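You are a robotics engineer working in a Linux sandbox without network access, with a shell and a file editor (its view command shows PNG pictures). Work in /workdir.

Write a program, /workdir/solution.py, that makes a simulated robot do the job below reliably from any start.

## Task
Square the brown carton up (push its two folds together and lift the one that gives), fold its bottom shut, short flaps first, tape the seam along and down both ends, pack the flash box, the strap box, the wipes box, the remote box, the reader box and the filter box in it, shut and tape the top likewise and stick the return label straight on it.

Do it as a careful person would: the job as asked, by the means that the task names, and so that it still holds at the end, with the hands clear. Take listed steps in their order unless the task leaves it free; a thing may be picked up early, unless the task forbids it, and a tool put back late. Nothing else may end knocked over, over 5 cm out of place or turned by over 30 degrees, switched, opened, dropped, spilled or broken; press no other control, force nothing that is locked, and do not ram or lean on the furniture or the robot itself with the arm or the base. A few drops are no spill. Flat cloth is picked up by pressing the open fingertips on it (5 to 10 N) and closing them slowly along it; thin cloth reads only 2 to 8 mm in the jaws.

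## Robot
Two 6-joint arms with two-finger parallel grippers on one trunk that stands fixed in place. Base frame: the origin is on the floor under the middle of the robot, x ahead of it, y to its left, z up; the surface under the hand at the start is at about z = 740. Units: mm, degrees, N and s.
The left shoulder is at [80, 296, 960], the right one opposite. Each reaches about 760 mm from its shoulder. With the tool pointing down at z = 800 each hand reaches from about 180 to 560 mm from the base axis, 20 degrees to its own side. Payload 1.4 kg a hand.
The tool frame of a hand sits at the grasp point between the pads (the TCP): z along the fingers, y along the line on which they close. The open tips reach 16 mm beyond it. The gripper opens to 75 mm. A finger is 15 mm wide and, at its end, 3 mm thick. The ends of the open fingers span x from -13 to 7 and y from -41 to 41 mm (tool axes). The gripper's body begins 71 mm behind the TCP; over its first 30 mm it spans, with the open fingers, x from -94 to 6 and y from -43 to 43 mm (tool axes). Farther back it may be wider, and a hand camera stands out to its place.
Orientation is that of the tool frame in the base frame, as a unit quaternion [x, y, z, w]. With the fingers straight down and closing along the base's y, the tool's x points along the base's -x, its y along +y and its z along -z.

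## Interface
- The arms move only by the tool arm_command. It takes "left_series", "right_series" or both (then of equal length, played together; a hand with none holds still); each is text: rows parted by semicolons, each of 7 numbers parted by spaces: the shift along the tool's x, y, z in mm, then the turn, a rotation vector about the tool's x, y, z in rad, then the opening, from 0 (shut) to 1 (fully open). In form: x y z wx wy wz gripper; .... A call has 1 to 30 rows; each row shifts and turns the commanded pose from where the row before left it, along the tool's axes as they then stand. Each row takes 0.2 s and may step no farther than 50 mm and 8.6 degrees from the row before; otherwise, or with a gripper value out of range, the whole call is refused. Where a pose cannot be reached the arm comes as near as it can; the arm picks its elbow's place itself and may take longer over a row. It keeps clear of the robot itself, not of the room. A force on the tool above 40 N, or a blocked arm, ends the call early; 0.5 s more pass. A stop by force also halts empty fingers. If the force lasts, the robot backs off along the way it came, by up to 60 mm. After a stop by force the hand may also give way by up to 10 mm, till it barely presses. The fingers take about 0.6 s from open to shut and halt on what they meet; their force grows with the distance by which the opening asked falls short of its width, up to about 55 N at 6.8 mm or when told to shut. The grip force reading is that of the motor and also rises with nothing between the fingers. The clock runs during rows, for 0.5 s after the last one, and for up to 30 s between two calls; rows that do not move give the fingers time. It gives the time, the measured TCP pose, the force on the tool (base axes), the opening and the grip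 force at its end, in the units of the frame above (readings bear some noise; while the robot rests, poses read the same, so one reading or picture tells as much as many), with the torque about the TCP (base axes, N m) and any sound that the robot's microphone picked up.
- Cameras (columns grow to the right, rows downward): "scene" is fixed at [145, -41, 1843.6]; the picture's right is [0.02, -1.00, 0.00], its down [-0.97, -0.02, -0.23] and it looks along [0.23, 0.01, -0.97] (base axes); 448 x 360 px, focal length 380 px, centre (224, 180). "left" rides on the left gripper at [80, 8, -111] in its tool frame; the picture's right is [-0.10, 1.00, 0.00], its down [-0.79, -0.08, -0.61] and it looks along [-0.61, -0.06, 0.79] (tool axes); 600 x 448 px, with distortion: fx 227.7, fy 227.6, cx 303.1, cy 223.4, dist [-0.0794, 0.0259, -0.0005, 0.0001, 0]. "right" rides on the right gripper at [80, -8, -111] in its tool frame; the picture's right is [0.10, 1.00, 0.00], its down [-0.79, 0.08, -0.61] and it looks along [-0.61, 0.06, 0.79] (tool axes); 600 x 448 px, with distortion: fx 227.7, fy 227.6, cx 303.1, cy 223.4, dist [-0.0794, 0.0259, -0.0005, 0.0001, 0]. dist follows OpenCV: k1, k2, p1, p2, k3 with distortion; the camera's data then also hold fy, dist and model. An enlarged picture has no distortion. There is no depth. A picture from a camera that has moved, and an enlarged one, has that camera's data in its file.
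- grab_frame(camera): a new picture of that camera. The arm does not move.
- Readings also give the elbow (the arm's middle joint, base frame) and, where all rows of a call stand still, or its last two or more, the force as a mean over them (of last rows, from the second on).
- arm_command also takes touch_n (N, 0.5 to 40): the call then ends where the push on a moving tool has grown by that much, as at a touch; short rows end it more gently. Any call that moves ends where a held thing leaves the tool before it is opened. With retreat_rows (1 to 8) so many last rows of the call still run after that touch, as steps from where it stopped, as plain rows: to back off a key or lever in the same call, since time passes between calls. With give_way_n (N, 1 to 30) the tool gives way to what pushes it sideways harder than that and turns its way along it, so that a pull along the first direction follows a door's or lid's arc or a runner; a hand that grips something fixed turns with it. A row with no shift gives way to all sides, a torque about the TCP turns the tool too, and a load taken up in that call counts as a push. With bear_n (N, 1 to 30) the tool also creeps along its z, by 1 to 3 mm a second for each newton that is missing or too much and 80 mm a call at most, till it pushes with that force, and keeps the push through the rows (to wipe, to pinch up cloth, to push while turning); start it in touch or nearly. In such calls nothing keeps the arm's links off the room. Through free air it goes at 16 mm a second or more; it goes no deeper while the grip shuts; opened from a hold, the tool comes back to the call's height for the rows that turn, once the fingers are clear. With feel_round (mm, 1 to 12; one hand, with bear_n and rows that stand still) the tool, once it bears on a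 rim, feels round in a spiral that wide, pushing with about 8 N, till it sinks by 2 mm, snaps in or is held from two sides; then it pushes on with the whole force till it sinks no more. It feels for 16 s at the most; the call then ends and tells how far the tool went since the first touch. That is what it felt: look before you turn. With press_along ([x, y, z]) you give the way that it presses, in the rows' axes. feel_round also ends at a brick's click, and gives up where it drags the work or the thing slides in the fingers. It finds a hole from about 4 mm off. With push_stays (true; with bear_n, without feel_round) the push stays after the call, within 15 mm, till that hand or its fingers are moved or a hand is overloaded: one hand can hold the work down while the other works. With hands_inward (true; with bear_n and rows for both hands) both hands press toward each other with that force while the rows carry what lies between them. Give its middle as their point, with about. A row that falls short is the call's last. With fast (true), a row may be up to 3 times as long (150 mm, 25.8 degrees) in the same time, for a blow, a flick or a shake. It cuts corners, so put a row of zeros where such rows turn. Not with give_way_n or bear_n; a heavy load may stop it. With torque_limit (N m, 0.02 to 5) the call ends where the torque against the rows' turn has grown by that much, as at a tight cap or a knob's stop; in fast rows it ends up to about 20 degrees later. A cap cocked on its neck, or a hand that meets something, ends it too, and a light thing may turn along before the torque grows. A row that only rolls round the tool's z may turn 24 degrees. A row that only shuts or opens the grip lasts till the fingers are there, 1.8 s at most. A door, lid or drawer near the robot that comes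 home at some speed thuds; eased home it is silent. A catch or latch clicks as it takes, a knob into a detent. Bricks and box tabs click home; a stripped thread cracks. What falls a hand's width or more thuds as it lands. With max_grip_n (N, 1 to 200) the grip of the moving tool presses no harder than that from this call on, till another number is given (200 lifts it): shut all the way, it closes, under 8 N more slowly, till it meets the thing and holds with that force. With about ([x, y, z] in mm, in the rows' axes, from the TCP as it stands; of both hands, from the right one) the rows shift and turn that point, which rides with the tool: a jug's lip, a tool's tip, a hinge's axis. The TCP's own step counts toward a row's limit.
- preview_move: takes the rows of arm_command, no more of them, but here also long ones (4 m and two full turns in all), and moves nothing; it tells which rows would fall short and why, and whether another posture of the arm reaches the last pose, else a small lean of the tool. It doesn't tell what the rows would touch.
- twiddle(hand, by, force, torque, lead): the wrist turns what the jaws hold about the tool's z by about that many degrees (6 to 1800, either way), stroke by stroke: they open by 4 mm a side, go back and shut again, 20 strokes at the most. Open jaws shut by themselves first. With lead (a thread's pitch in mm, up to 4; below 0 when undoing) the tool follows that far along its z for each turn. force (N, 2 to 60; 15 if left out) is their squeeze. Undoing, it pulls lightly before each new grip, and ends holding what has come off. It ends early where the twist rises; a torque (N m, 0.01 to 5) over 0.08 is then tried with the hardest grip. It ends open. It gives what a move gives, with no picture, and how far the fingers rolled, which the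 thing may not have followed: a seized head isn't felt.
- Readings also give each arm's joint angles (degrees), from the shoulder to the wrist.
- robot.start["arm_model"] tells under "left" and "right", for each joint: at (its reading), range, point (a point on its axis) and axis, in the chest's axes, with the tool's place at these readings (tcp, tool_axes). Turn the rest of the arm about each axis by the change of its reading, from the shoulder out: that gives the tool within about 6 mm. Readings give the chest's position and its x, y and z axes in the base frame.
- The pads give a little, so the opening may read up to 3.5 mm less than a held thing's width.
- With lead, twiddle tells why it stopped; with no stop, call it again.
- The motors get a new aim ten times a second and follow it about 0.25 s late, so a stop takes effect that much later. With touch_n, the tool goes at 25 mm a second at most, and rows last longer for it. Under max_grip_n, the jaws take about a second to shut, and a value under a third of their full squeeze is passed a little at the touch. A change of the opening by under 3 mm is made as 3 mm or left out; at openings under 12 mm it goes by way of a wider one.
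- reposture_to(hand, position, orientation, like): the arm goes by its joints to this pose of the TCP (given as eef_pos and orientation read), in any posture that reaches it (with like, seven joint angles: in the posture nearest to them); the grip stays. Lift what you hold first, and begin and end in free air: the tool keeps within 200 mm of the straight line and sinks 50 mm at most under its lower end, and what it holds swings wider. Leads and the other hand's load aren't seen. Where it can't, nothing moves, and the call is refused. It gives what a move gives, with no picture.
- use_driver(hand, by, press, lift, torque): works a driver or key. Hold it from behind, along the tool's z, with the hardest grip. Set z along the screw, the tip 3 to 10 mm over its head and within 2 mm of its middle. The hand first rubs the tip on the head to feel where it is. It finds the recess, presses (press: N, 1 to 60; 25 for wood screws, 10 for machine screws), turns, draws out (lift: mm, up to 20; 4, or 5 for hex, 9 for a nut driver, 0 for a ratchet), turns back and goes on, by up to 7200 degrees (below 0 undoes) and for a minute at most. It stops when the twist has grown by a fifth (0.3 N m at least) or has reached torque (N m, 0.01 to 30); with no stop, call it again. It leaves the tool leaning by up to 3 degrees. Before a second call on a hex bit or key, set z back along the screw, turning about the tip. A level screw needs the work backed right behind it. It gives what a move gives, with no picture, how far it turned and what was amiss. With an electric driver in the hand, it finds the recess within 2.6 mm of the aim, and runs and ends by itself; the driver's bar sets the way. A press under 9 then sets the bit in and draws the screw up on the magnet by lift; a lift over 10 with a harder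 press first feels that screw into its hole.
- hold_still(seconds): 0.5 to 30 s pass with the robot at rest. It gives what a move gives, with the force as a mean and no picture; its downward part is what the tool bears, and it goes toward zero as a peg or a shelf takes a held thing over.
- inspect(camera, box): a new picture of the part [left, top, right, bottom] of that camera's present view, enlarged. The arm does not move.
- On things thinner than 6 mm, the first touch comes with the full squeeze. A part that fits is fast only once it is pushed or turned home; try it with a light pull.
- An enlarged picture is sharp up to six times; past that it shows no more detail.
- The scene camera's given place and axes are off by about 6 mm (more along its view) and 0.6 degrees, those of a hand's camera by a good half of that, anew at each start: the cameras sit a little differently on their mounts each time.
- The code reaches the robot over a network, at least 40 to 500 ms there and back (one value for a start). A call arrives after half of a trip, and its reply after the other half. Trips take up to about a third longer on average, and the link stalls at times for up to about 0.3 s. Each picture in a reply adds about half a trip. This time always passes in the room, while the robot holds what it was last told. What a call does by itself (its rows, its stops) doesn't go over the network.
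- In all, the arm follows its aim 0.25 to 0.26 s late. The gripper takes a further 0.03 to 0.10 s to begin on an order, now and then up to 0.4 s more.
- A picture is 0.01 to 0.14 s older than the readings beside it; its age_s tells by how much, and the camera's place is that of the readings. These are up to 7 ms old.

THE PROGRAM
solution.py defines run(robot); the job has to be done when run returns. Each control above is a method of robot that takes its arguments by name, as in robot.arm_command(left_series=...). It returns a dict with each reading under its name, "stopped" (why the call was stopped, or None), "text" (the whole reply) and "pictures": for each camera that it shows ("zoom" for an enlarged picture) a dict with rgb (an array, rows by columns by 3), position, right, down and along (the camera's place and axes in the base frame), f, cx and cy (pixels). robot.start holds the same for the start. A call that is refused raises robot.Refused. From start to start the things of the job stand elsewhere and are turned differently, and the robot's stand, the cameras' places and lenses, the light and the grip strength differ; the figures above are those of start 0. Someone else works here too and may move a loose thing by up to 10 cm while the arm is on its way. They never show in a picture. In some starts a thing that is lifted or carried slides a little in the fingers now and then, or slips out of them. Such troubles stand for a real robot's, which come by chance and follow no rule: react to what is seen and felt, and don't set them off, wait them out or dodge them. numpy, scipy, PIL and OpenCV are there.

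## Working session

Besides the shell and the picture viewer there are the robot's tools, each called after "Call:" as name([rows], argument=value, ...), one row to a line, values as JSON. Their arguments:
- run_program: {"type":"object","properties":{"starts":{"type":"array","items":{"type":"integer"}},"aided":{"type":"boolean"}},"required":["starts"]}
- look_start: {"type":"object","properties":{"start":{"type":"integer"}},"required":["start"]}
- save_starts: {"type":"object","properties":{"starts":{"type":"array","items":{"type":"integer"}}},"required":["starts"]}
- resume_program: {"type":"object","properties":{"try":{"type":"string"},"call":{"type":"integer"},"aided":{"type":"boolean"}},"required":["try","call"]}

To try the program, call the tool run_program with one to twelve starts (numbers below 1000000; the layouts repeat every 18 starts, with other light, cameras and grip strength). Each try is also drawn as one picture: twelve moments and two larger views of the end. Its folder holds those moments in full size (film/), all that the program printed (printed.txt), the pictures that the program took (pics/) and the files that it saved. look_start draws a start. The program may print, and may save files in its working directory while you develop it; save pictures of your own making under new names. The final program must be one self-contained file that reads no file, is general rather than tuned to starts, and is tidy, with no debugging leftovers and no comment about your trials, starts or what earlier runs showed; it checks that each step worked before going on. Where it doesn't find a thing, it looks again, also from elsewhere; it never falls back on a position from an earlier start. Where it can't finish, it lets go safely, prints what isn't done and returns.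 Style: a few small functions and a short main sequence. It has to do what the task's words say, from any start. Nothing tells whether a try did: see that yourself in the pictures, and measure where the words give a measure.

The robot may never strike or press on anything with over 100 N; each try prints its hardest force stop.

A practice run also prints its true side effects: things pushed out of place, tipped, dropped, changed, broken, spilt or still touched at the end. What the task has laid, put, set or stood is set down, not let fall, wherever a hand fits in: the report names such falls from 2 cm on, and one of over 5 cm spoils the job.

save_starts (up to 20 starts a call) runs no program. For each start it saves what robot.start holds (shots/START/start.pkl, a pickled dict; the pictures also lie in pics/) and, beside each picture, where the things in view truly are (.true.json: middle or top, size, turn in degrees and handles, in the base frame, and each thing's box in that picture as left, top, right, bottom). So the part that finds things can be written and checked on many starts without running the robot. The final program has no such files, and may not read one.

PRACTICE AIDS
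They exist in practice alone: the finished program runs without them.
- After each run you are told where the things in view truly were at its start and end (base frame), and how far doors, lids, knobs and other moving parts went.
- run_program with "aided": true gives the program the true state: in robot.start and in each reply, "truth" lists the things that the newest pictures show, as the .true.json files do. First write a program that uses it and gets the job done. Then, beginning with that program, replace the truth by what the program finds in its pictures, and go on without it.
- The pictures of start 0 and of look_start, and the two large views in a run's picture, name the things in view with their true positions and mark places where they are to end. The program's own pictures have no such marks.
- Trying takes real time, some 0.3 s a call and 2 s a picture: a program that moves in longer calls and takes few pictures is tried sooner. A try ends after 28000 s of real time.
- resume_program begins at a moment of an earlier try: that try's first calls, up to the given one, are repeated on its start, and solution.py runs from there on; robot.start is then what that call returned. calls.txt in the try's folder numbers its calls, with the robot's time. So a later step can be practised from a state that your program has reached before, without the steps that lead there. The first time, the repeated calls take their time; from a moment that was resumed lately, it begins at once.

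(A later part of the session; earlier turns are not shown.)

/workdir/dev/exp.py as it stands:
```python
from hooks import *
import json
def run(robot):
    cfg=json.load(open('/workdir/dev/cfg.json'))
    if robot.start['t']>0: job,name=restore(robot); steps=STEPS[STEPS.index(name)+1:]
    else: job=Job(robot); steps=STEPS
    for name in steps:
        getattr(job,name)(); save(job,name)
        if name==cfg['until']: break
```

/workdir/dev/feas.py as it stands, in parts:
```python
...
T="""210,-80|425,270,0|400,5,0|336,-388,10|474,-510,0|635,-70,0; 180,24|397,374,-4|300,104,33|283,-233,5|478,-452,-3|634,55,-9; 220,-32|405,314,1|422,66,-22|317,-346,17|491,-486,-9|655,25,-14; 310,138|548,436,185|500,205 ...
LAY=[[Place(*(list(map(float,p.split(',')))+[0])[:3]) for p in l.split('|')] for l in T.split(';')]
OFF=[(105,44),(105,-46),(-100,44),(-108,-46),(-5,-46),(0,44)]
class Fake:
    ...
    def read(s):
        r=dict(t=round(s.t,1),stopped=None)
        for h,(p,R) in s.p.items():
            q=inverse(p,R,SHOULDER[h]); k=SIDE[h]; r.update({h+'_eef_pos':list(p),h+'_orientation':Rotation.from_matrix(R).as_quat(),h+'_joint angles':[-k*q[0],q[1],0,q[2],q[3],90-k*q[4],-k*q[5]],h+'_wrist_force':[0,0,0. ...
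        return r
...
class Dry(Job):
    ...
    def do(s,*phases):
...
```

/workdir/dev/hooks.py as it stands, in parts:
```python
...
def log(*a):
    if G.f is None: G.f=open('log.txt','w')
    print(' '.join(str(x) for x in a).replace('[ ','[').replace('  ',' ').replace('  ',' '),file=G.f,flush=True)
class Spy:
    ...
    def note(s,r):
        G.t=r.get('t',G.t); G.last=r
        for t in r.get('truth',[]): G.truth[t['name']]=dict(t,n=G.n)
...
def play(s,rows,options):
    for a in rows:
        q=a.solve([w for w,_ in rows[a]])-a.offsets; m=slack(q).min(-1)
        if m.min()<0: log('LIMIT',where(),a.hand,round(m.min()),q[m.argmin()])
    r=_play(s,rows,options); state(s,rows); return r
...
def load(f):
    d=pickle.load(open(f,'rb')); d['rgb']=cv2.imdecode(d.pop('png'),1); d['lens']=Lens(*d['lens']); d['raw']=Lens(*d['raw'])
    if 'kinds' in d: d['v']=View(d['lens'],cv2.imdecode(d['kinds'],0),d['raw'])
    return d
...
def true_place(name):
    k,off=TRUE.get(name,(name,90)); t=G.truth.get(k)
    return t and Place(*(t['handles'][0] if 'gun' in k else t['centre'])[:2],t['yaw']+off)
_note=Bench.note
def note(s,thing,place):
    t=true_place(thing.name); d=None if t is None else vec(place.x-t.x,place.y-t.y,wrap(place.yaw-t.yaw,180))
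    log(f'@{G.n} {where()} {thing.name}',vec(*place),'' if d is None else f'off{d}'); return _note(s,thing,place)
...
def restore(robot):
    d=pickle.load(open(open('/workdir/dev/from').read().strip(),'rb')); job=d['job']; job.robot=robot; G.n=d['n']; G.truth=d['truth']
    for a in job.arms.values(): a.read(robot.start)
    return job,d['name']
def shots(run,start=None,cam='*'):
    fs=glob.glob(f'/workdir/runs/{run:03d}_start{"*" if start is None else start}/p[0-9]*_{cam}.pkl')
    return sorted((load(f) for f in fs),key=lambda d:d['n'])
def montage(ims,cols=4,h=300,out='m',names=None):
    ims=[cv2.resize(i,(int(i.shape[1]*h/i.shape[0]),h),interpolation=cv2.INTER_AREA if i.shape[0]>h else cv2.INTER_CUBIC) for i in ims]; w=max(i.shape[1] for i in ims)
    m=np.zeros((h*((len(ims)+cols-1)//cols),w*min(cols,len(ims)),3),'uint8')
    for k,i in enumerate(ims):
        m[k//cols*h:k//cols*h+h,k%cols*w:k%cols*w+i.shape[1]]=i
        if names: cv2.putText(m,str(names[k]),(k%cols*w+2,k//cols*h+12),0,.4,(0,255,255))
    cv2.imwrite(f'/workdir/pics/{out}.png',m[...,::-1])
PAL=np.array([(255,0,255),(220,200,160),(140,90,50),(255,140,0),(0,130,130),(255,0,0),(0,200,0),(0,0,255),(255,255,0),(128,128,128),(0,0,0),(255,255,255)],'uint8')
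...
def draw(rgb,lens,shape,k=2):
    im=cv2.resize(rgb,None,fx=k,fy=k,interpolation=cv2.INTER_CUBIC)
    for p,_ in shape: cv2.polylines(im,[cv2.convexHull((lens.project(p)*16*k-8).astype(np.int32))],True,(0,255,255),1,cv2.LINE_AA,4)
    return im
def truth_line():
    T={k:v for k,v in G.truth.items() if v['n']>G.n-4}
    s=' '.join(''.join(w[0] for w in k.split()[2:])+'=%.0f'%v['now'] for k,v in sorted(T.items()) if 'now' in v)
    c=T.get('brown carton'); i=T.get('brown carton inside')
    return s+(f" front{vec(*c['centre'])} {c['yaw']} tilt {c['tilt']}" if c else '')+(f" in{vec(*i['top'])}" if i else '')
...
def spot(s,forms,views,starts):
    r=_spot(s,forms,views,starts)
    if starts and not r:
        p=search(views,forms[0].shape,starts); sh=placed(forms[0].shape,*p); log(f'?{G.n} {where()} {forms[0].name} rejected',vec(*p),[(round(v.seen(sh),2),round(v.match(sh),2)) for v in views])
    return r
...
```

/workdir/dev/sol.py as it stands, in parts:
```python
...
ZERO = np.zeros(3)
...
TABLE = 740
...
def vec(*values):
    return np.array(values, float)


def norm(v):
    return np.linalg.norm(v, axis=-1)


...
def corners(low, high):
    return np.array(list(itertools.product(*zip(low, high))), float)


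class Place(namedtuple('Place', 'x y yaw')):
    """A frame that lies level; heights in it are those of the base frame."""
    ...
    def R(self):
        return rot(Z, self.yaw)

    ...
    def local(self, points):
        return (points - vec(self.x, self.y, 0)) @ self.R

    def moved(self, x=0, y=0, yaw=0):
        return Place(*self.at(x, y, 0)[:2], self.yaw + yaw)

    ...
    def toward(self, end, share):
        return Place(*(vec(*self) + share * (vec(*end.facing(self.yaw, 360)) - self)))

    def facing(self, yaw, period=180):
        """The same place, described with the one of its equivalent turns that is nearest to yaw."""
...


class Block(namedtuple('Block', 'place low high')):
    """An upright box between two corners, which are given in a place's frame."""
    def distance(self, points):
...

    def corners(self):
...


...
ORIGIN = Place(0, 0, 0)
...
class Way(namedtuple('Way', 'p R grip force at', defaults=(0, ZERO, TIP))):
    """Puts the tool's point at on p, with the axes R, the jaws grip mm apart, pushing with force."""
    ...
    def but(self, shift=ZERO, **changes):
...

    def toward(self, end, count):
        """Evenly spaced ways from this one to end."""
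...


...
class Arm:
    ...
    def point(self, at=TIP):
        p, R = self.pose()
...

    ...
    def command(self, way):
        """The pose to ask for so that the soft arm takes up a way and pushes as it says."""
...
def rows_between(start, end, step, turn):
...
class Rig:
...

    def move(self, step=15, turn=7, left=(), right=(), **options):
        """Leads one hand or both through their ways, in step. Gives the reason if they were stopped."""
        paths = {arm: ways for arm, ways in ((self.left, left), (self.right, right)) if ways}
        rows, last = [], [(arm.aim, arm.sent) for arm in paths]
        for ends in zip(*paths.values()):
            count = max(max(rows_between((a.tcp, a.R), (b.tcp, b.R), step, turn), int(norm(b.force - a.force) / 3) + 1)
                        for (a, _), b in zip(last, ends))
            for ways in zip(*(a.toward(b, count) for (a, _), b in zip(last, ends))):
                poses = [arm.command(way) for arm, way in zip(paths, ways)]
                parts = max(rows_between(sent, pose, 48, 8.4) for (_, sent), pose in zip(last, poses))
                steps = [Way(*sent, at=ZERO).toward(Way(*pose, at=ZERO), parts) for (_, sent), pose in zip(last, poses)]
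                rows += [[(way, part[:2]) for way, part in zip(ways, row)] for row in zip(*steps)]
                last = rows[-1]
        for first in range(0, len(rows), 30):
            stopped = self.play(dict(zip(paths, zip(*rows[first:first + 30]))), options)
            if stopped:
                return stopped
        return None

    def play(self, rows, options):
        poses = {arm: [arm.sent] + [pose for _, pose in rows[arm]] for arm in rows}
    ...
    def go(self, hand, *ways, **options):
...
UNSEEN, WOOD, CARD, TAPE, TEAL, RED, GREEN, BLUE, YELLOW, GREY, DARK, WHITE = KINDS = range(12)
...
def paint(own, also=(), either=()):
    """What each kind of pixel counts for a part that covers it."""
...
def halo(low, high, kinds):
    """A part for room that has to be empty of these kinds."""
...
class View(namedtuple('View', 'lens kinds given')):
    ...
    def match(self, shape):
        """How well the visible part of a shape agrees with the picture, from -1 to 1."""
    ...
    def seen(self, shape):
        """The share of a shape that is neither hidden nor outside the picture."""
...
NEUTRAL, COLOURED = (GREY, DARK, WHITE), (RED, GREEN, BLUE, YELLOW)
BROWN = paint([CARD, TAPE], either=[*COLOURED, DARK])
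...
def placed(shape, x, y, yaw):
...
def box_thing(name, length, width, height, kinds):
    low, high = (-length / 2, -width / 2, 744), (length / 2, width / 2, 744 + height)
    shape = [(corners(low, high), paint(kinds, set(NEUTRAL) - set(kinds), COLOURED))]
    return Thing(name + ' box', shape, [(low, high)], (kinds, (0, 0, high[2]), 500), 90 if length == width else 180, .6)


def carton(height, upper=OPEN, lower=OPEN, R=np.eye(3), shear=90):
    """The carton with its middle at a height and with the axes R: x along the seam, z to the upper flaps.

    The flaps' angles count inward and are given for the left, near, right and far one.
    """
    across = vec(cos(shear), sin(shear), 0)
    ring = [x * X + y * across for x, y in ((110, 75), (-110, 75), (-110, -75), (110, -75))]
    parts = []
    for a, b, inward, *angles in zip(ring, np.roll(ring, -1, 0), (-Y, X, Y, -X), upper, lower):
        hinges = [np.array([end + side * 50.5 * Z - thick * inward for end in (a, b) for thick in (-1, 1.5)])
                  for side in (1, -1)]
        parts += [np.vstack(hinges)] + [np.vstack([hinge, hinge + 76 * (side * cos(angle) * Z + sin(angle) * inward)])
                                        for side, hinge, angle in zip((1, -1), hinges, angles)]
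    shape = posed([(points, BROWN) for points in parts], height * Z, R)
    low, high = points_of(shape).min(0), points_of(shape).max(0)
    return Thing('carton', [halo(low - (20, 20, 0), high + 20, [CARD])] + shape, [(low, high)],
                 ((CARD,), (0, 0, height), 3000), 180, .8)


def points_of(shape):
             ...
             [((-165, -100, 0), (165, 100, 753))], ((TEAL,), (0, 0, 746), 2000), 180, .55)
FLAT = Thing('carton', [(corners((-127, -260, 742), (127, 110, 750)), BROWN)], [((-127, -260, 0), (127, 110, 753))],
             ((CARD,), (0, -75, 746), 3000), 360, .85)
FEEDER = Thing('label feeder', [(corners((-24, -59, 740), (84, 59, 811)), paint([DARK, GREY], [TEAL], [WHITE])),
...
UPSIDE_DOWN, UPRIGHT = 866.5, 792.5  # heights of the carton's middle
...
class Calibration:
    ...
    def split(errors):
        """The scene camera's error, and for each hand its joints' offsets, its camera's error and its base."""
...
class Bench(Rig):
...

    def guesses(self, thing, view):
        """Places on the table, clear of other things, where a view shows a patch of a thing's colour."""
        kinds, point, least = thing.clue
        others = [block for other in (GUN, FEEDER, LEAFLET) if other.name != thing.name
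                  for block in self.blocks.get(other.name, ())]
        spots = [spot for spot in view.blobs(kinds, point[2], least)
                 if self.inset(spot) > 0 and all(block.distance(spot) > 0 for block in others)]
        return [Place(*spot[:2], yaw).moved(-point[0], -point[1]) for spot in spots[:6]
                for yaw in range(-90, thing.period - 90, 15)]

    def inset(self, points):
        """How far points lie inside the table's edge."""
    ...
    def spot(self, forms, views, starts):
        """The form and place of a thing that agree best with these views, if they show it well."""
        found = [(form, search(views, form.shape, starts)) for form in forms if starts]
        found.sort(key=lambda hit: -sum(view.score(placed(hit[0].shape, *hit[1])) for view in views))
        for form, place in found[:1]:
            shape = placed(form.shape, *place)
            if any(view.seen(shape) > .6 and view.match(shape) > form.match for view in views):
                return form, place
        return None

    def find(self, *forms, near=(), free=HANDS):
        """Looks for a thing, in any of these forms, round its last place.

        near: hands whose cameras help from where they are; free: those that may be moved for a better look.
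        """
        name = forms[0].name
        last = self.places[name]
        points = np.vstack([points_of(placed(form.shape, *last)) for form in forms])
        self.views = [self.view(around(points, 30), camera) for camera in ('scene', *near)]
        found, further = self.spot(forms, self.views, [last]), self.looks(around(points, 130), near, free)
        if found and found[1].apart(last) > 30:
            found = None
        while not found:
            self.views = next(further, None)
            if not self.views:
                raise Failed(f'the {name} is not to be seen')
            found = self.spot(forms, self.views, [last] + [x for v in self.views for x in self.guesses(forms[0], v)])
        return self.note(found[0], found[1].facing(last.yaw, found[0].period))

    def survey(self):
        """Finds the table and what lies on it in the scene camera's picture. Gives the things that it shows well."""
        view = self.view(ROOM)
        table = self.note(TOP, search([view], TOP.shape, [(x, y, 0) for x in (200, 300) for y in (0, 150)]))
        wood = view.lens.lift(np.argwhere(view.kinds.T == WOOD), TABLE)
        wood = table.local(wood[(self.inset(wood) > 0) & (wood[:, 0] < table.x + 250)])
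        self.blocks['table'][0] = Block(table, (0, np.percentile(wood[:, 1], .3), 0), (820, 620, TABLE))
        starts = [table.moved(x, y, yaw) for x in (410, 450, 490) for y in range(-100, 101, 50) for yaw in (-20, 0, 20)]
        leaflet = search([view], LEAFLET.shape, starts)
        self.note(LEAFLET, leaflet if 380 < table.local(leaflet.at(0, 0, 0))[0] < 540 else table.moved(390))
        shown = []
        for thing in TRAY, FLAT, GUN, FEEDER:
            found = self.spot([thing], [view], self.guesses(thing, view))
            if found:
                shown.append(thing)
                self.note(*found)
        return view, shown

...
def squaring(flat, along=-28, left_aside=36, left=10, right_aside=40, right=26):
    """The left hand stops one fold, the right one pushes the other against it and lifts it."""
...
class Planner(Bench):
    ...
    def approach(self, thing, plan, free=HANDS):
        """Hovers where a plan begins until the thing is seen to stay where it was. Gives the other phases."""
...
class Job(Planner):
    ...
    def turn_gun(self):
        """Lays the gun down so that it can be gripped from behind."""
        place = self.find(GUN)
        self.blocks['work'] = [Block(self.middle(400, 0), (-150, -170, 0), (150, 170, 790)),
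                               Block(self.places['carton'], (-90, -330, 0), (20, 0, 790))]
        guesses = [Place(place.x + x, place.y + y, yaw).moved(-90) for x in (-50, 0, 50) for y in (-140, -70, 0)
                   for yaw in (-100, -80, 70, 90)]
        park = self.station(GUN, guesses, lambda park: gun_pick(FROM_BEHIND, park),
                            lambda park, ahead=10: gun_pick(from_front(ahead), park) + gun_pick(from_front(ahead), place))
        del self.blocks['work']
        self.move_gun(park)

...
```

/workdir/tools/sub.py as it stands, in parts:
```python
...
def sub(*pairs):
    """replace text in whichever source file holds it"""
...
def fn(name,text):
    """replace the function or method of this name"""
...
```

```bash
cd /workdir; cat > tools/lg <<'EOF'
#!/bin/bash
# lg run start [from-pattern] [lines]
sed 's/  */ /g; s/\[ /[/g; s/ \]/]/g' /workdir/runs/$(printf %03d $1)_start$2/log.txt | sed -n "/${3:-.}/,\$p" | grep -vE "${V:-travel|^ }" | cut -c1-${W:-200} | head -${4:-40}
EOF
chmod +x tools/lg; tools/lg 93 0 CAL 60; for s in 1 11; do echo; tools/lg 93 $s '=== turn_gun' 22; done
```

```text
CAL 0.97 109 3272 [1.1 -1.5 9. -0.3 0.8 -0.4] [0.3 0.2 0.2 -1.2 -0.2 3.] [-4.5 0.7 7.9] [-2.7 -0.5 4.2] [0.5 0.3 -0.8 0.1 0.8 -4.6] [4.7 -2.4 -0.5] [0.3 2.4 1.3] cpu 11
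@103 prepare/survey table [208. -69.5 0.] 
@103 prepare/survey leaflet [641. -70. 1.] 
@103 prepare/survey tray [423. 273. 0.5] off[-2. 3. 0.5]
@103 prepare/survey carton [403.3 5. 0.2] off[3.3 -0. 0.2]
@103 prepare/survey tape gun [337.9 -387.7 10.] off[1.9 0.3 0.]
@103 prepare/survey label feeder [476.3 -510.6 -0.5] off[2.3 -0.6 -0.5]
@104 prepare/find tray [424.5 273. 0.] off[-0.5 3. 0.]
@105 prepare/find tape gun [337.9 -388.7 10.5] off[1.9 -0.7 0.5]
@106 prepare/find label feeder [477.3 -510.6 0.5] off[3.3 -0.6 0.5]
@107 prepare/find carton [400.8 6.5 0.2] off[0.8 1.5 0.2]
?108 prepare/find flash box rejected [530.5 318.5 2.5] [(np.float64(0.25), np.float64(0.95))]
@109 prepare/find flash box [531.4 316. -1.] off[1.4 2. -1.]
?110 prepare/find strap box rejected [531.5 320. 2.] [(np.float64(0.25), np.float64(0.39))]
@111 prepare/find strap box [530.5 227. 0.2] off[0.5 3. 0.2]
?112 prepare/find wipes box rejected [324.5 315. 4.2] [(np.float64(0.2), np.float64(0.75))]
@113 prepare/find wipes box [325.3 317.6 1.] off[0.3 3.6 1.]
?114 prepare/find remote box rejected [424. 317.5 -33.] [(np.float64(0.97), np.float64(-0.22))]
@115 prepare/find remote box [316.6 226.9 0.2] off[-0.4 2.9 0.2]
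?116 prepare/find reader box rejected [424.5 317. -18.5] [(np.float64(0.96), np.float64(-0.13))]
@117 prepare/find reader box [422.5 227.7 0.2] off[2.5 3.7 0.2]
@119 prepare/find filter box [424.6 317. 0.8] off[-0.4 3. 0.8]
=== prepare call 120 t=185.8 cpu 26
@121 turn_gun/find tape gun [337.9 -388.7 10.5] off[1.9 -0.7 0.5]
@122 take_gun/approach/find tape gun [337.9 -388.7 10.5] off[1.9 -0.7 0.5]
@126 take_gun/approach/find tape gun [337.9 -388.7 10.8] off[1.9 -0.7 0.8]
#127 t=194.5 take_gun/approach/do r p[336.5 -388.7 859.8] e[-1.4 -0. 0.8] F[-0.1 -0.2 0.3] w60.2 q[-14 18 111 41 -4 -19] 
#128 t=196.8 move_gun/take_gun/do r p[336.3 -389. 770.9] e[-1.6 -0.3 1.9] F[0.4 0. 0.3] w60.2 q[-14 29 119 22 -4 -19] 
#130 t=199.4 move_gun/take_gun/do r p[336.7 -388.6 770.9] e[-1.2 0. 1.9] F[-0.4 0.7 2.] w21.8 q[-14 29 119 22 -5 -19] 
#131 t=201.9 move_gun/take_gun/do r p[332.2 -388. 865.7] e[-5.8 0.7 -3.3] F[1.2 0.1 -4.2] w21.8 q[-14 18 110 44 -5 -19] 
#133 t=209.1 move_gun/lay_gun/do r p[265. -378.9 775.4] e[-2.5 2.3 2.4] F[-1.3 0. -1.7] w21.8 q[-34 15 140 19 6 52] 
#134 t=210.0 move_gun/lay_gun/do r p[265.3 -382.3 769.4] e[-2.1 -1.1 0.4] F[-1.1 1.1 2.] w21.8 q[-34 16 141 17 7 52] 
#135 t=211.2 move_gun/lay_gun/do r p[265.4 -382.8 769.6] e[-2. -1.6 0.6] F[-0.1 2.1 -0.3] w59.8 q[-34 16 140 17 7 52] 
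#136 t=213.3 move_gun/lay_gun/do r p[264.9 -382.9 856.3] e[-2.5 -1.8 -2.7] F[0.6 0. -1.3] w59.8 q[-34 2 132 40 7 52] 
@136 turn_gun/move_gun/lay_gun tape gun [267.4 -381.2 -80.7] off[4.4 -0.2 0.3]
=== turn_gun call 138 t=217.0 cpu 28
@139 square/approach/find carton [400.8 5.5 0.2] off[0.8 0.5 0.2]
@145 square/approach/find carton [401.8 5. 0.2] off[1.8 -0. 0.2]
#146 t=229.0 square/approach/do l p[373. 126.5 831.9] e[-0.2 -0.4 1.9] F[-1.2 -0.1 0.3] w0.0 q[-11 19 123 19 32 -23] 
#146 t=229.0 square/approach/do r p[372.9 -270.9 828.7] e[-2. -1.7 -1.3] F[-1.5 1.2 -0.2] w35.0 q[-16 10 136 13 -43 7] 
#147 t=230.9 square/do l p[374.1 126.2 757.3] e[0.9 -0.7 2.3] F[0.3 0. 0.5] w0.0 q[-11 32 126 2 32 -23] 
#147 t=230.9 square/do r p[373.8 -271.2 755.3] e[-1.1 -2.1 0.3] F[-0.8 -0.4 0.2] w35.0 q[-16 25 140 -6 -43 7] 
#148 t=232.7 square l p[372.3 124.9 741.6] e[0. 0. 0.] F[-0.4 0.6 -0.8] w0.0 q[-11 35 126 -1 33 -23] stopped in row 2 (left hand): the force on the tool changed by as much 
#149 t=234.3 square r p[373.6 -255.1 755.5] e[-0. 0. -0.] F[0. -0.7 -0.6] w35.0 q[-16 28 140 -9 -43 7] stopped in row 2 (right hand): the force on the tool changed by as muc 
#150 t=236.3 square/do l p[372.5 125.5 740.8] e[-0.7 3.6 -0.7] F[-2.4 0.9 5.3] w0.0 q[-11 35 126 -1 32 -23] 
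#150 t=236.3 square/do r p[371. -249. 750.1] e[-3.9 3.2 -0.1] F[-0.5 -3.1 0.] w35.4 q[-12 26 142 -11 -43 11] 
#151 t=243.1 square/do l p[373.6 115.1 741.3] e[0.2 21.7 -0.3] F[-1.1 13.5 11.9] w0.0 q[-14 35 125 0 29 -28] 
#151 t=243.1 square/do r p[373.8 -198.9 874.6] e[-0.9 5.8 -0.6] F[1. -3. 0.6] w35.4 q[-2 0 137 12 -39 22] 
#152 t=245.7 square/do l p[378.8 95.4 741.4] e[-0. 0. -0.] F[1.1 0.4 1.3] w0.0 q[-18 35 124 -1 26 -32] stopped in row 8 (left hand): the force on the tool passed its limit a 
#152 t=245.7 square/do r p[375.7 -147.1 907.9] e[0. -0. -0.] F[-0.5 -1.3 0.7] w35.0 q[6 -3 135 12 -34 31] stopped in row 8 (left hand): the force on the tool passed its limit a 
Traceback (most recent call last):
sol.Failed: a hand was stopped


=== turn_gun call 137 t=202.9 cpu 29
@138 square/approach/find carton [374.2 -22.2 213.5] off[74.2 -128.2 1.5]
?146 square/approach/find carton rejected [371.2 -21.7 212.8] [(np.float64(0.59), np.float64(0.82)), (np.float64(0.1), np.float64(0.98)), (np.float64(0.49), np.float64(0.83))]
?149 square/approach/find carton rejected [288.9 105.8 32.8] [(np.float64(0.59), np.float64(0.82)), (np.float64(0.1), np.float64(0.98)), (np.float64(0.48), np.float64(0.85))]
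@155 square/approach/find carton [375.7 -23.2 213.5] off[75.7 -129.2 1.5]
s}, **options)
Refused: row 1 steps farther than a row can; nothing moved


=== turn_gun call 137 t=200.0 cpu 28
@138 square/approach/find carton [511.6 211.5 22.] off[-2.4 -3.5 0.]
@144 square/approach/find carton [511.6 212.5 22.] off[-2.4 -2.5 0.]
#145 t=212.4 square/approach/do l p[441.6 317.1 833.4] e[2.2 2.2 3.4] F[-0.3 0.4 0.9] w0.0 q[18 32 104 34 33 -12] 
#145 t=212.4 square/approach/do r p[589.1 -54.5 829.4] e[1.3 -2.2 -0.6] F[-0.4 0. 0.4] w35.0 q[18 46 83 3 -24 20] 
#146 t=214.2 square/do l p[440.1 315.7 757.7] e[0.6 0.8 2.7] F[0.5 0.2 0.6] w0.0 q[18 42 108 20 33 -12] 
#146 t=214.2 square/do r p[590.7 -52.7 759.5] e[2.9 -0.5 4.5] F[1.2 0.6 0.6] w35.0 q[19 55 85 -8 -24 20] 
#147 t=215.9 square l p[440. 315.4 742.1] e[0. 0. -0.] F[0.6 0.4 0.2] w0.0 q[18 44 108 17 33 -12] stopped in row 2 (left hand): the force on the tool changed by as much 
#148 t=217.7 square r p[585.3 -37.3 756.8] e[-0. -0. 0.] F[0. -0.8 2.7] w34.8 q[19 57 85 -10 -24 20] stopped in row 2 (right hand): the force on the tool changed by as muc 
#149 t=219.5 square/do l p[439.3 315.3 741.5] e[-2. 5. -0.6] F[0.3 0.7 3.] w0.0 q[17 44 108 17 33 -13] 
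#149 t=219.5 square/do r p[571.9 -34. 748.] e[-9.5 2.5 -6.1] F[1.5 -2.3 0.1] w35.1 q[21 55 87 -9 -25 22] 
#150 t=226.3 square/do l p[442.8 302.2 741.6] e[-9.2 18.3 -0.5] F[-4.2 9.3 7.4] w0.0 q[15 44 108 18 30 -16] 
#150 t=226.3 square/do r p[561.1 18. 882.8] e[-2.5 10.5 3.8] F[1.5 -2.4 1.3] w35.0 q[27 41 81 6 -21 27] 
#151 t=228.4 square/do l p[446.9 298.4 741.9] e[-15.3 40.1 -0.2] F[-10.6 15.2 17.5] w0.0 q[12 43 108 18 25 -20] 
#151 t=228.4 square/do r p[557.6 44. 911.8] e[9.8 -2.8 12.7] F[1.8 -6.9 3.5] w35.1 q[30 40 76 10 -16 29] 
#152 t=230.9 square/do r p[554.7 38. 868.5] e[3.9 -19.9 -18.4] F[5.2 -5.9 5.1] w35.6 q[25 51 66 20 -28 32] 
#153 t=232.3 square/do l p[447.5 299.4 741.8] e[-0. 0. -0.] F[-0.9 1.5 0.5] w0.0 q[12 42 108 18 24 -19] stopped in row 1 (right hand): the held thing left the tool; the comma 
Traceback (most recent call last):
sol.Failed: a hand was stopped
```

```bash
cd /workdir; tools/lg 93 9 '=== turn_gun' 60
```

```text
=== turn_gun call 138 t=225.2 cpu 28
@139 square/approach/find carton [534.4 65.7 -15.] off[-7.6 -3.3 0.]
@145 square/approach/find carton [537.4 65.7 -15.] off[-4.6 -3.3 0.]
#146 t=239.7 square/approach/do l p[533.9 194.9 831.3] e[1.7 1.5 1.3] F[1.6 -0.1 -0.1] w0.0 q[-2 44 79 36 31 1] 
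#146 t=239.7 square/approach/do r p[429.1 -190.2 827.5] e[-0.7 -1.1 -2.5] F[0.4 0.1 0.2] w35.1 q[4 11 139 -16 -26 36] 
#147 t=241.6 square/do l p[533.9 193.2 757.7] e[1.6 -0.2 2.7] F[-1.4 0.5 0.4] w0.0 q[-2 52 83 24 31 1] 
#147 t=241.6 square/do r p[429.7 -189.9 755.1] e[-0.1 -0.8 0.1] F[-0.4 0.6 1.] w35.1 q[4 27 142 -36 -26 36] 
#148 t=243.6 square l p[533.5 194.1 743.5] e[0. -0. 0.] F[0.1 0.5 1.] w0.0 q[-2 54 83 23 31 1] stopped in row 2 (left hand): the force on the tool changed by as much 
#149 t=245.2 square r p[433.9 -175.5 756.4] e[0. 0. -0.] F[-0.2 -0.6 0.8] w35.1 q[4 30 142 -39 -26 36] stopped in row 2 (right hand): the force on the tool changed by as muc 
#150 t=247.1 square/do l p[532.6 192.4 742.5] e[1.6 3.8 -1.] F[-0.4 -1. 2.] w0.0 q[-2 53 85 21 30 0] 
#150 t=247.1 square/do r p[434.3 -170.8 753.1] e[0.1 1.9 1.9] F[-0.3 -2.3 -0.4] w35.1 q[7 29 141 -38 -25 38] 
#151 t=254.0 square/do l p[531.7 187.4 743.] e[8.1 26.3 -0.5] F[-0.6 9.8 6.3] w0.0 q[-4 52 87 19 26 -2] 
#151 t=254.0 square/do r p[450.8 -121.7 879.1] e[4.4 5.1 3.] F[-1.1 -2.6 0.9] w35.1 q[15 9 128 -8 -20 44] 
#152 t=256.3 square/do l p[523. 152.2 743.1] e[6.5 17.7 -0.4] F[0.1 3.7 -1.] w0.0 q[-8 50 90 15 25 -6] 
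#152 t=256.3 square/do r p[461.5 -78.9 905.6] e[4.1 7.1 9.5] F[-1.3 -2.2 0.2] w35.1 q[21 10 121 -4 -16 49] 
#153 t=258.1 square/do r p[464.5 -63.6 905.3] e[-2.1 15.3 18.3] F[-3.4 -1.7 12.9] w34.3 q[18 16 116 1 -27 46] 
#154 t=262.4 square/do l p[561.9 301.1 930.2] e[0.4 -1.4 0.2] F[-3.2 -0.5 -0.8] w0.0 q[11 58 31 79 34 15] 
#155 t=266.8 square/do r p[497.4 29.3 856.3] e[1.5 -1.5 32.3] F[-3.9 -3.6 12.2] w35.1 q[35 47 65 40 3 49] 
#157 t=275.5 square/do r p[461.6 -95. 936.1] e[-0.4 0.8 -5.3] F[0.1 0.4 -0.3] w35.1 q[14 12 112 13 -26 43] 
@157 square carton [523.2 12.6 -15.] 
=== square call 160 t=284.3 cpu 30
@162 stand_up/find carton [525.5 -15.9 -11.2] front[531. -12. 742.] -101.0 tilt 0 in[487. -3. 818.]
@163 stand_up/tip/find carton [525.5 -16.4 -11.] front[531. -12. 742.] -101.0 tilt 0 in[487. -3. 818.]
@164 tip/approach/find carton [525.5 -16.4 -11.] front[531. -12. 742.] -101.0 tilt 0 in[487. -3. 818.]
@170 tip/approach/find carton [527.5 -16.4 -11.] bbf=0 btf=0 bw=90 lbf=1 ltf=-0 lw=90 rbf=-0 rtf=-0 rw=90 front[531. -12. 742.] -101.0 tilt 0 in[487. -3. 818.]
#171 t=301.4 tip/approach/do l p[545.5 136.4 905.5] e[-1.2 2.2 0.5] F[-1.2 0. 0.4] w0.0 q[-8 25 128 -50 29 -1] 
#171 t=301.4 tip/approach/do r p[487.4 -163.4 903.4] e[-1.4 -0.3 -1.6] F[-0.3 -1.1 0.5] w0.0 q[17 11 151 -63 -2 4] 
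#172 t=303.2 stand_up/tip/do l p[542.3 118. 839.6] e[-0.9 1.4 -0.4] F[-0.7 0.8 -0.1] w0.0 q[-11 39 129 -64 26 -1] 
#172 t=303.2 stand_up/tip/do r p[491.5 -146. 838.4] e[-0.7 -0.5 -1.6] F[0.3 0.3 0.8] w0.0 q[20 32 150 -82 1 5] 
#173 t=305.7 stand_up/tip/do l p[536.3 93.6 839.6] e[-2.7 -1.4 -0.4] F[1.3 9. 1.6] w0.0 q[-15 39 129 -65 24 -2] 
#173 t=305.7 stand_up/tip/do r p[495.7 -120.6 842.1] e[-0.8 3.3 2.1] F[-1.7 -9.5 -0.7] w0.0 q[24 32 147 -81 4 6] 
#174 t=310.5 stand_up/tip/do l p[448.8 95.8 892.2] e[-0.1 -2. 0.2] F[2.8 10.3 -0.6] w0.0 q[-14 56 48 82 30 -18] 
#174 t=310.5 stand_up/tip/do r p[453.5 -123.2 888.5] e[1.1 2. -3.5] F[-3.9 -11.2 -1.6] w0.0 q[11 55 50 80 -32 9] 
#175 t=314.5 stand_up/tip/do l p[449.1 121.1 871.6] e[0.6 -1.7 -3.4] F[0.5 0.3 -0.4] w0.0 q[-11 56 52 79 29 -15] 
#175 t=314.5 stand_up/tip/do r p[451.5 -148.4 871.6] e[-1.2 1.7 -3.4] F[-1.2 0.1 0.2] w0.0 q[8 55 54 78 -31 6] 
#176 t=316.0 stand_up/tip/do l p[447.8 136.9 927.8] e[-0.5 -0.9 -2.2] F[1.3 -0.6 -0.6] w0.0 q[-10 37 70 67 26 -14] 
#176 t=316.0 stand_up/tip/do r p[450. -163. 928.1] e[-2.9 2.1 -1.9] F[-0.8 0.4 -1.] w0.0 q[7 36 70 67 -30 4] 
@176 stand_up/tip carton [425.6 -14.1 -89.1] 
=== stand_up call 179 t=323.8 cpu 33
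?180 fold_short_flaps/approach/find carton rejected [431.1 -14.1 -89.4] [(np.float64(0.91), np.float64(0.73))]
?181 fold_short_flaps/approach/find carton rejected [431.1 -13.6 -89.4] [(np.float64(0.84), np.float64(0.72))]
?185 fold_short_flaps/approach/find carton rejected [431.1 -13.6 -89.4] [(np.float64(0.84), np.float64(0.72))]
?188 fold_short_flaps/approach/find carton rejected [430.1 -13.6 -90.] [(np.float64(0.83), np.float64(0.72)), (np.float64(0.49), np.float64(0.53))]
?191 fold_short_flaps/approach/find carton rejected [430.1 -15.1 90.5] [(np.float64(0.83), np.float64(0.74)), (np.float64(0.55), np.float64(1.14))]
?194 fold_short_flaps/approach/find carton rejected [430.1 -13.6 -89.4] [(np.float64(0.84), np.float64(0.73)), (np.float64(0.46), np.float64(0.87))]
un
sol.Failed: the carton is not to be seen
```

```bash
cd /workdir/dev; cat > t.py <<'EOF'
from hooks import *
S=[d for d in shots(93,9) if d['n']>=170 and d['n']<=194]; ims=[]
for d in S:
    if d['n'] in(180,188,191,194):
        sh=placed(carton(UPSIDE_DOWN).shape,431,-14,-89.4); ims+=[draw(d['rgb'],d['lens'],sh,1),PAL[d['v'].kinds]]
montage(ims,4,330)
EOF
python3 t.py
```

```text
(no output)
```

View /workdir/pics/m.png

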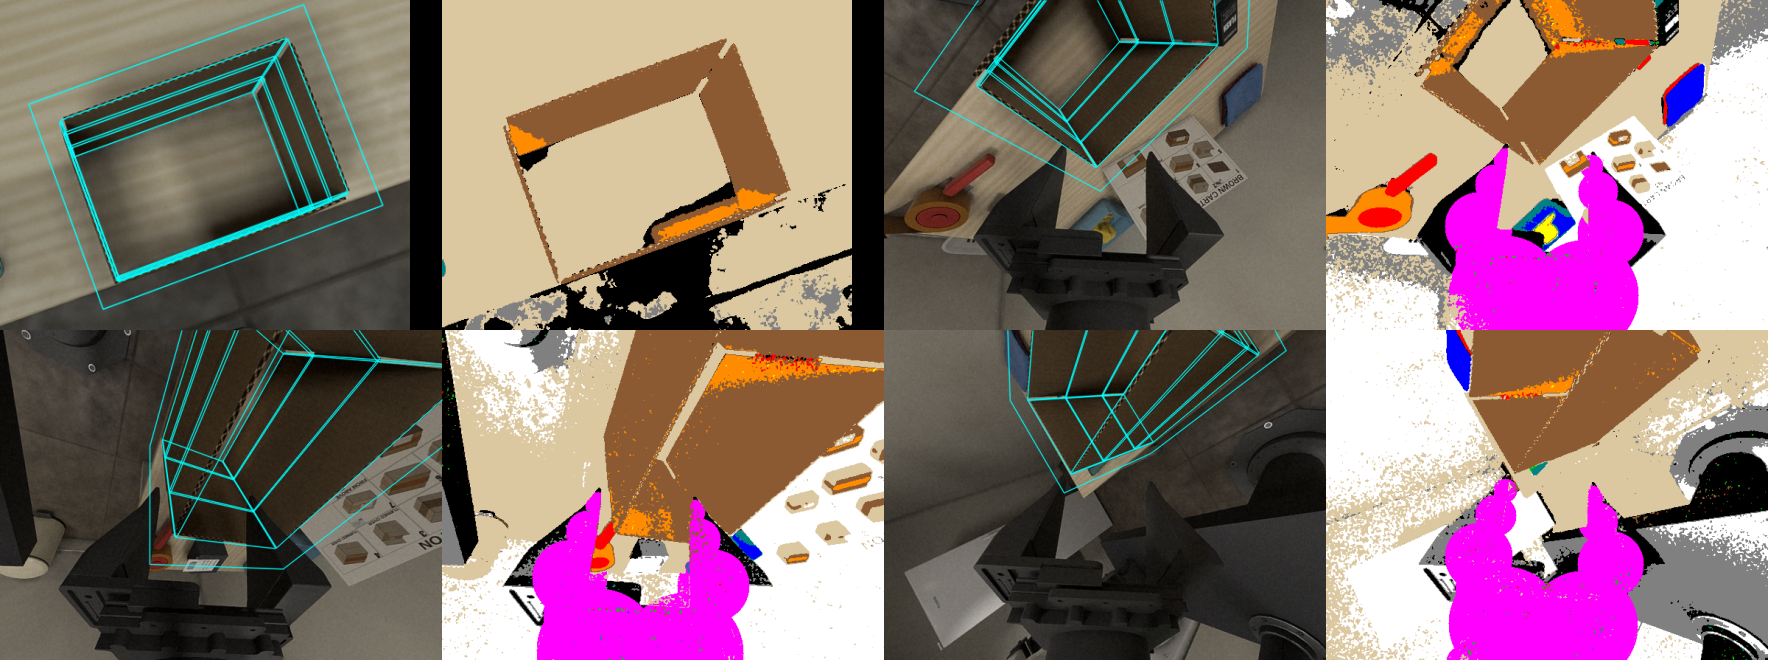

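```bash
cd /workdir/tools; python3 - <<'EOF'
from sub import *
sub(("[halo(low - (20, 20, 0), high + 20, [CARD])] + shape, [(low, high)],\n                 ((CARD,), (0, 0, height), 3000), 180, .8)",
"[halo(low - (20, 20, 0), high + 20, [CARD]), (points_of(shape), 0 * BROWN), *shape],\n                 [(low, high)], ((CARD,), (0, 0, height), 3000), 180, .7)"),
("""[(corners((-127, -260, 742), (127, 110, 750)), BROWN)], [((-127, -260, 0), (127, 110, 753))],
             ((CARD,), (0, -75, 746), 3000), 360, .85)""","""[(corners((-127, -185, 742), (127, 185, 750)), BROWN)], [((-127, -185, 0), (127, 185, 753))],
             ((CARD,), (0, 0, 746), 3000), 180, .8)"""),
("self.note(*found)","self.note(thing, found[1].facing(0, thing.period))"),
("Block(self.places['carton'], (-90, -330, 0), (20, 0, 790))","Block(self.places['carton'], (-90, -255, 0), (20, 0, 790))"),
("    shape = [(corners(low, high), paint(kinds, set(NEUTRAL) - set(kinds), COLOURED))]","    shape = [halo(vec(*low) - (12, 12, 0), vec(*high) + (12, 12, 0), kinds[:1]),\n             (corners(low, high), paint(kinds, set(NEUTRAL) - set(kinds), COLOURED))]"),
("if self.inset(spot) > 0 and all(block.distance(spot) > 0 for block in others)]","if self.inset(spot) > 0 and norm(spot[:2] - near[:2]) < reach\n                 and all(block.distance(spot) > 0 for block in others)]"),
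("def guesses(self, thing, view):","def guesses(self, thing, view, near=ORIGIN, reach=np.inf):"),
("""            found = self.spot(forms, self.views, [last] + [x for v in self.views for x in self.guesses(forms[0], v)])
""","""            guesses = [guess for view in self.views for guess in self.guesses(forms[0], view, last, 220)]
            found = self.spot(forms, self.views, [last, *guesses])
"""),
("view.seen(shape) > .6 and","view.seen(shape) > .5 and"),
)
fn('move','''
    def move(self, step=15, turn=7, left=(), right=(), **options):
        """Leads one hand or both through their ways, in step. Gives the reason if they were stopped."""
        paths = {arm: ways for arm, ways in ((self.left, left), (self.right, right)) if ways}
        todo = [[arm.aim for arm in paths]]
        for ends in zip(*paths.values()):
            count = max(max(rows_between((a.tcp, a.R), (b.tcp, b.R), step, turn), int(norm(b.force - a.force) / 3) + 1)
                        for a, b in zip(todo[-1], ends))
            todo += zip(*(a.toward(b, count) for a, b in zip(todo[-1], ends)))
        todo, stopped = todo[1:], None
        while todo and not stopped:
            rows, sent = [], [arm.sent for arm in paths]
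            while todo and len(rows) < 30:
                poses = [Way(*arm.command(way), at=ZERO) for arm, way in zip(paths, todo[0])]
                parts = max(rows_between(a, b, 48, 8.4) for a, b in zip(sent, poses))
                sent = [Way(*a, at=ZERO).toward(b, parts)[0][:2] for a, b in zip(sent, poses)]
                rows.append(list(zip(todo[0] if parts > 1 else todo.pop(0), sent)))
            stopped = self.play(dict(zip(paths, zip(*rows))), options)
        return stopped
''')
EOF
cd ../dev; python3 - <<'EOF'
s=open('hooks.py').read()
s=s.replace("    return t and Place(*(t['handles'][0] if 'gun' in k else t['centre'])[:2],t['yaw']+off)","    return t and Place(*(t['handles'][0] if 'gun' in k else t['centre'])[:2],t['yaw']+off).moved(0,-75*(name=='carton'))")
s=s.replace("(round(v.seen(sh),2),round(v.match(sh),2))","'%.2f/%.2f'%(v.seen(sh),v.match(sh))")
s+='''
def peek(job,tag=''):
    job.robot.grab_frame(camera='scene'); log('>>',tag,truth_line())
def resumed(run,st,name):
    f=f'/workdir/runs/{run:03d}_start{st}/s_{name}.pk'; open('/workdir/dev/from','w').write(f); print(f'{run:03d}_start{st}',pickle.load(open(f,'rb'))['n'])
'''
open('hooks.py','w').write(s)
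s=open('feas.py').read().replace("for l in T.split(';')]","for l in T.split(';')]\nfor l in LAY: l[2]=l[2].moved(0,-75)")
open('feas.py','w').write(s)
EOF
cat > ../tools/from <<'EOF'
#!/bin/bash
cd /workdir/dev; python3 -c "from hooks import *; resumed($1,$2,'$3')"
EOF
chmod +x ../tools/from; cp exp.py exp_main.py; cat > exp.py <<'EOF'
from hooks import *
def run(robot):
    job,name=restore(robot)
    job.places['carton']=job.places['carton'].moved(0,-75)
    low, start, arc, hold, leave, over, back = job.approach(FLAT, lambda p,a=-28,b=36,c=10,d=40,e=26: squaring(p.moved(0,75),a,b,c,d,e))
    flat=job.places['carton'].moved(0,75); job.do(low)
    def rep(tag): peek(job,tag); log('   L',flat.local(job.left.point()),job.left.force@flat.R,'R',flat.local(job.right.point(vec(-2,-19,17))),job.right.force@flat.R)
    log(flat.R.T@low['right'][0].R)
    for hand in HANDS:
        way, = low[hand]
        job.go(hand, way.but(-25 * Z), touch_n=4)
        rise = (job.arms[hand].point(way.at)[2] - TABLE) * Z; log(hand,rise)
        for phase in start, arc:
            phase[hand] = [way.but(rise) for way in phase[hand]]
    job.do(start); rep('start')
    for k in range(4):
        job.do(dict(step=6,left=arc['left'][k:k+1],right=arc['right'][k:k+1])); rep(k)
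EOF
../tools/from 93 11 turn_gun
```

```text
093_start11 137
```

Call:
resume_program(try="093_start11", call=137, aided=true)

```text
start 11: the program ran to its end; ended at 227 s after 20 calls; force stops 0; side effects: rt carton right is still touched; rt carton back is still touched; picture: runs/094_start11/film.png
truly, at the start (base frame, mm): brown carton middle [514.0, 215.0, 742.0], turned -68.0 degrees; flash box middle [635.0, 508.0, 764.0], turned -91.0 degrees; brown carton inside top [473.0, 198.0, 818.0], turned -68.0 degrees; strap box middle [634.0, 418.0, 760.0], turned -91.0 degrees; wipes box middle [430.0, 511.0, 758.0], turned -91.0 degrees; remote box middle [421.0, 422.0, 757.0], turned -91.0 degrees; reader box middle [524.0, 420.0, 755.0], turned -91.0 degrees; filter box middle [530.0, 510.0, 754.0], turned -91.0 degrees; return label middle [624.0, -329.0, 815.0], turned -89.0 degrees; brown carton back bottom flap middle [489.0, 42.0, 751.0], turned to 0.0 degrees (shut 90.0, open 0.0); brown carton front bottom flap middle [432.0, 181.0, 742.0], turned to 0.0 degrees (shut 90.0, open 0.0); brown carton right bottom flap middle [506.0, 11.0, 744.0], turned to -0.0 degrees (shut 90.0, open 0.0); brown carton left bottom flap middle [422.0, 215.0, 748.0], turned to 0.0 degrees (shut 90.0, open 0.0); red tape gun middle [514.0, -129.0, 769.0], turned 7.0 degrees; brown carton back wall middle [571.0, 76.0, 751.0], turned to 178.0 degrees (shut 90.0, open 0.0); brown carton left wall middle [501.0, 247.0, 748.0], turned to 2.0 degrees (shut 90.0, open 0.0)
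truly, at the end (base frame, mm): brown carton middle [516.0, 219.0, 767.0], turned -65.0 degrees; flash box middle [635.0, 510.0, 764.0], turned -91.0 degrees; brown carton inside top [468.0, 217.0, 842.0], turned -65.0 degrees; strap box middle [634.0, 420.0, 760.0], turned -91.0 degrees; wipes box middle [430.0, 513.0, 758.0], turned -91.0 degrees; remote box middle [421.0, 423.0, 757.0], turned -91.0 degrees; reader box middle [524.0, 422.0, 755.0], turned -91.0 degrees; filter box middle [530.0, 512.0, 754.0], turned -91.0 degrees; return label middle [624.0, -329.0, 815.0], turned -89.0 degrees; brown carton right bottom flap middle [514.0, 21.0, 812.0], turned to 0.0 degrees (shut 90.0, open 0.0); brown carton right wall middle [591.0, 56.0, 812.0], turned to 2.0 degrees (shut 90.0, open 0.0); brown carton left wall middle [501.0, 252.0, 765.0], turned to 2.0 degrees (shut 90.0, open 0.0); brown carton left bottom flap middle [424.0, 216.0, 765.0], turned to 0.0 degrees (shut 90.0, open 0.0); brown carton back wall middle [576.0, 89.0, 811.0], turned to 178.0 degrees (shut 90.0, open 0.0); brown carton back bottom flap middle [496.0, 52.0, 811.0], turned to -0.0 degrees (shut 90.0, open 0.0); brown carton front bottom flap middle [436.0, 182.0, 767.0], turned to 0.0 degrees (shut 90.0, open 0.0)
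truly, parts that move: brown carton back bottom flap turns from 90 (shut) to 0 (open) degrees: 0 at the start, 0 to 0 on the way, -0 at the end; brown carton front bottom flap turns from 90 (shut) to 0 (open) degrees: 0 at the start, 0 to 0 on the way, 0 at the end; brown carton right bottom flap turns from 90 (shut) to 0 (open) degrees: -0 at the start, -0 to -0 on the way, 0 at the end; brown carton left bottom flap turns from 90 (shut) to 0 (open) degrees: 0 at the start, 0 to 0 on the way, 0 at the end; brown carton back wall turns from 90 (shut) to 0 (open) degrees: 178 at the start, 178 to 178 on the way, 178 at the end; brown carton left wall turns from 90 (shut) to 0 (open) degrees: 2 at the start, 2 to 2 on the way, 2 at the end; brown carton left top flap turns from 90 (shut) to 0 (open) degrees: 0 at the start, 0 to 0 on the way, 0 at the end; brown carton back top flap turns from 90 (shut) to 0 (open) degrees: 0 at the start, 0 to 0 on the way, 0 at the end
```

```bash
cd /workdir; ls runs | tail -1; V='^#' tools/lg 94 11
```

```text
094_start11
@138 approach/find carton [537.9 143.5 22.5] off[-4.2 -2. 0.5]
@144 approach/find carton [539.9 143.5 22.] off[-2.2 -2. 0.]
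[[-0.8 -0. 0.7]
 [0.3 0.9 0.4]
 [-0.6 0.5 -0.6]]
left [0. 0. 1.8]
right [0. 0. 7.]
>> start bbf=0 bw=178 fbf=0 lbf=0 lw=2 rbf=-0 rw=2 front[513. 222. 742.] -69.0 tilt 0 in[471. 205. 819.]
 L [-28.1 121.6 741.5] [0.4 2.4 3.2] R [-35.6 -250.5 746.8] [-1.5 -2.5 1.2]
>> 0 bbf=-0 bw=178 fbf=0 lbf=0 lw=2 rbf=0 rw=2 front[514. 217. 748.] -68.0 tilt 3 in[471. 204. 824.]
 L [-30.6 112.6 742.7] [-1.4 15.8 2.9] R [-33.1 -240.9 758.1] [0.8 -14.9 0.7]
>> 1 bbf=-0 bw=178 fbf=0 lbf=0 lw=2 rbf=0 rw=2 front[516. 218. 762.] -65.0 tilt 11 in[469. 212. 837.]
 L [-32.2 109.6 742.5] [-1.5 15. 3.2] R [-21.5 -231. 796.7] [-0.1 -12.9 3.3]
>> 2 bbf=-0 bw=178 fbf=0 lbf=0 lw=2 rbf=0 rw=2 front[515. 218. 765.] -66.0 tilt 12 in[468. 214. 840.]
 L [-32. 110.4 742.3] [-0.4 9.9 2.1] R [-22.8 -231.2 807.5] [0.6 -11.7 1.6]
Traceback (most recent call last):
 File "solution.py", line 4, in run
 try: exp.run(hooks.Spy(robot))
 ~~~~~~~^^^^^^^^^^^^^^^^^^
 File "/workdir/dev/exp.py", line 17, in run
 job.do(dict(step=6,left=arc['left'][k:k+1],right=arc['right'][k:k+1])); rep(k)
 ~~~~~~^^^^^^^^^^^^^^^^^^^^^^^^^^^^^^^^^^^^^^^^^^^^^^^^^^^^^^^^^^^^^^^^
 File "/workdir/dev/sol.py", line 1333, in do
 raise Failed('a hand was stopped')
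sol.Failed: a hand was stopped
```

```bash
cd /workdir/dev; python3 - <<'EOF'
s=open('exp.py').read()
i=s.index("    job.do(start); rep")
s=s[:i]+'''    job.do(start); rep('start')
    l,r=start['left'][-1],start['right'][-1]; D=flat.R@Y
    for F,up in((10,0),(15,0),(19,0),(23,0),(27,0),(27,8),(20,20),(10,50)):
        job.do(dict(step=6,left=[l.but(force=-F*D-3*Z)],right=[r.but(up*Z+(3+up*up/300)*D,force=F*D)])); rep((F,up))
'''
open('exp.py','w').write(s)
EOF
```

```text
(no output)
```

Call:
resume_program(try="093_start11", call=137, aided=true)

```text
start 11: the program ran to its end; ended at 224 s after 18 calls; force stops 0; side effects: rt carton is still touched; rt carton right is still touched; picture: runs/095_start11/film.png
truly, at the start (base frame, mm): brown carton middle [514.0, 215.0, 742.0], turned -68.0 degrees; flash box middle [635.0, 508.0, 764.0], turned -91.0 degrees; brown carton inside top [473.0, 198.0, 818.0], turned -68.0 degrees; strap box middle [634.0, 418.0, 760.0], turned -91.0 degrees; wipes box middle [430.0, 511.0, 758.0], turned -91.0 degrees; remote box middle [421.0, 422.0, 757.0], turned -91.0 degrees; reader box middle [524.0, 420.0, 755.0], turned -91.0 degrees; filter box middle [530.0, 510.0, 754.0], turned -91.0 degrees; return label middle [624.0, -329.0, 815.0], turned -89.0 degrees; brown carton back bottom flap middle [489.0, 42.0, 751.0], turned to 0.0 degrees (shut 90.0, open 0.0); brown carton front bottom flap middle [432.0, 181.0, 742.0], turned to 0.0 degrees (shut 90.0, open 0.0); brown carton right bottom flap middle [506.0, 11.0, 744.0], turned to -0.0 degrees (shut 90.0, open 0.0); brown carton left bottom flap middle [422.0, 215.0, 748.0], turned to 0.0 degrees (shut 90.0, open 0.0); red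 tape gun middle [514.0, -129.0, 769.0], turned 7.0 degrees; brown carton back wall middle [571.0, 76.0, 751.0], turned to 178.0 degrees (shut 90.0, open 0.0); brown carton left wall middle [501.0, 247.0, 748.0], turned to 2.0 degrees (shut 90.0, open 0.0)
truly, at the end (base frame, mm): flash box middle [635.0, 511.0, 764.0], turned -91.0 degrees; brown carton inside top [473.0, 204.0, 819.0], turned -68.0 degrees; strap box middle [634.0, 421.0, 760.0], turned -91.0 degrees; wipes box middle [430.0, 513.0, 758.0], turned -90.0 degrees; remote box middle [421.0, 423.0, 757.0], turned -90.0 degrees; reader box middle [524.0, 422.0, 755.0], turned -90.0 degrees; filter box middle [530.0, 512.0, 754.0], turned -90.0 degrees; return label middle [624.0, -329.0, 815.0], turned -89.0 degrees; brown carton right wall middle [585.0, 50.0, 745.0], turned to 2.0 degrees (shut 90.0, open 0.0); brown carton right bottom flap middle [506.0, 18.0, 745.0], turned to -0.0 degrees (shut 90.0, open 0.0); brown carton left wall middle [501.0, 254.0, 748.0], turned to 2.0 degrees (shut 90.0, open 0.0); brown carton left bottom flap middle [423.0, 221.0, 748.0], turned to 0.0 degrees (shut 90.0, open 0.0); brown carton back wall middle [572.0, 83.0, 751.0], turned to 178.0 degrees (shut 90.0, open 0.0); brown carton back bottom flap middle [489.0, 49.0, 751.0], turned to 0.0 degrees (shut 90.0, open 0.0); brown carton front bottom flap middle [433.0, 187.0, 742.0], turned to 0.0 degrees (shut 90.0, open 0.0); brown carton right top flap middle [664.0, 82.0, 745.0], turned to -0.0 degrees (shut 90.0, open 0.0)
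truly, parts that move: brown carton back bottom flap turns from 90 (shut) to 0 (open) degrees: 0 at the start, 0 to 0 on the way, 0 at the end; brown carton front bottom flap turns from 90 (shut) to 0 (open) degrees: 0 at the start, 0 to 0 on the way, 0 at the end; brown carton right bottom flap turns from 90 (shut) to 0 (open) degrees: -0 at the start, -0 to -0 on the way, -0 at the end; brown carton left bottom flap turns from 90 (shut) to 0 (open) degrees: 0 at the start, 0 to 0 on the way, 0 at the end; brown carton back wall turns from 90 (shut) to 0 (open) degrees: 178 at the start, 178 to 178 on the way, 178 at the end; brown carton left wall turns from 90 (shut) to 0 (open) degrees: 2 at the start, 2 to 2 on the way, 2 at the end; brown carton left top flap turns from 90 (shut) to 0 (open) degrees: 0 at the start, 0 to 0 on the way, 0 at the end; brown carton front top flap turns from 90 (shut) to 0 (open) degrees: 0 at the start, 0 to 0 on the way, 0 at the end
```

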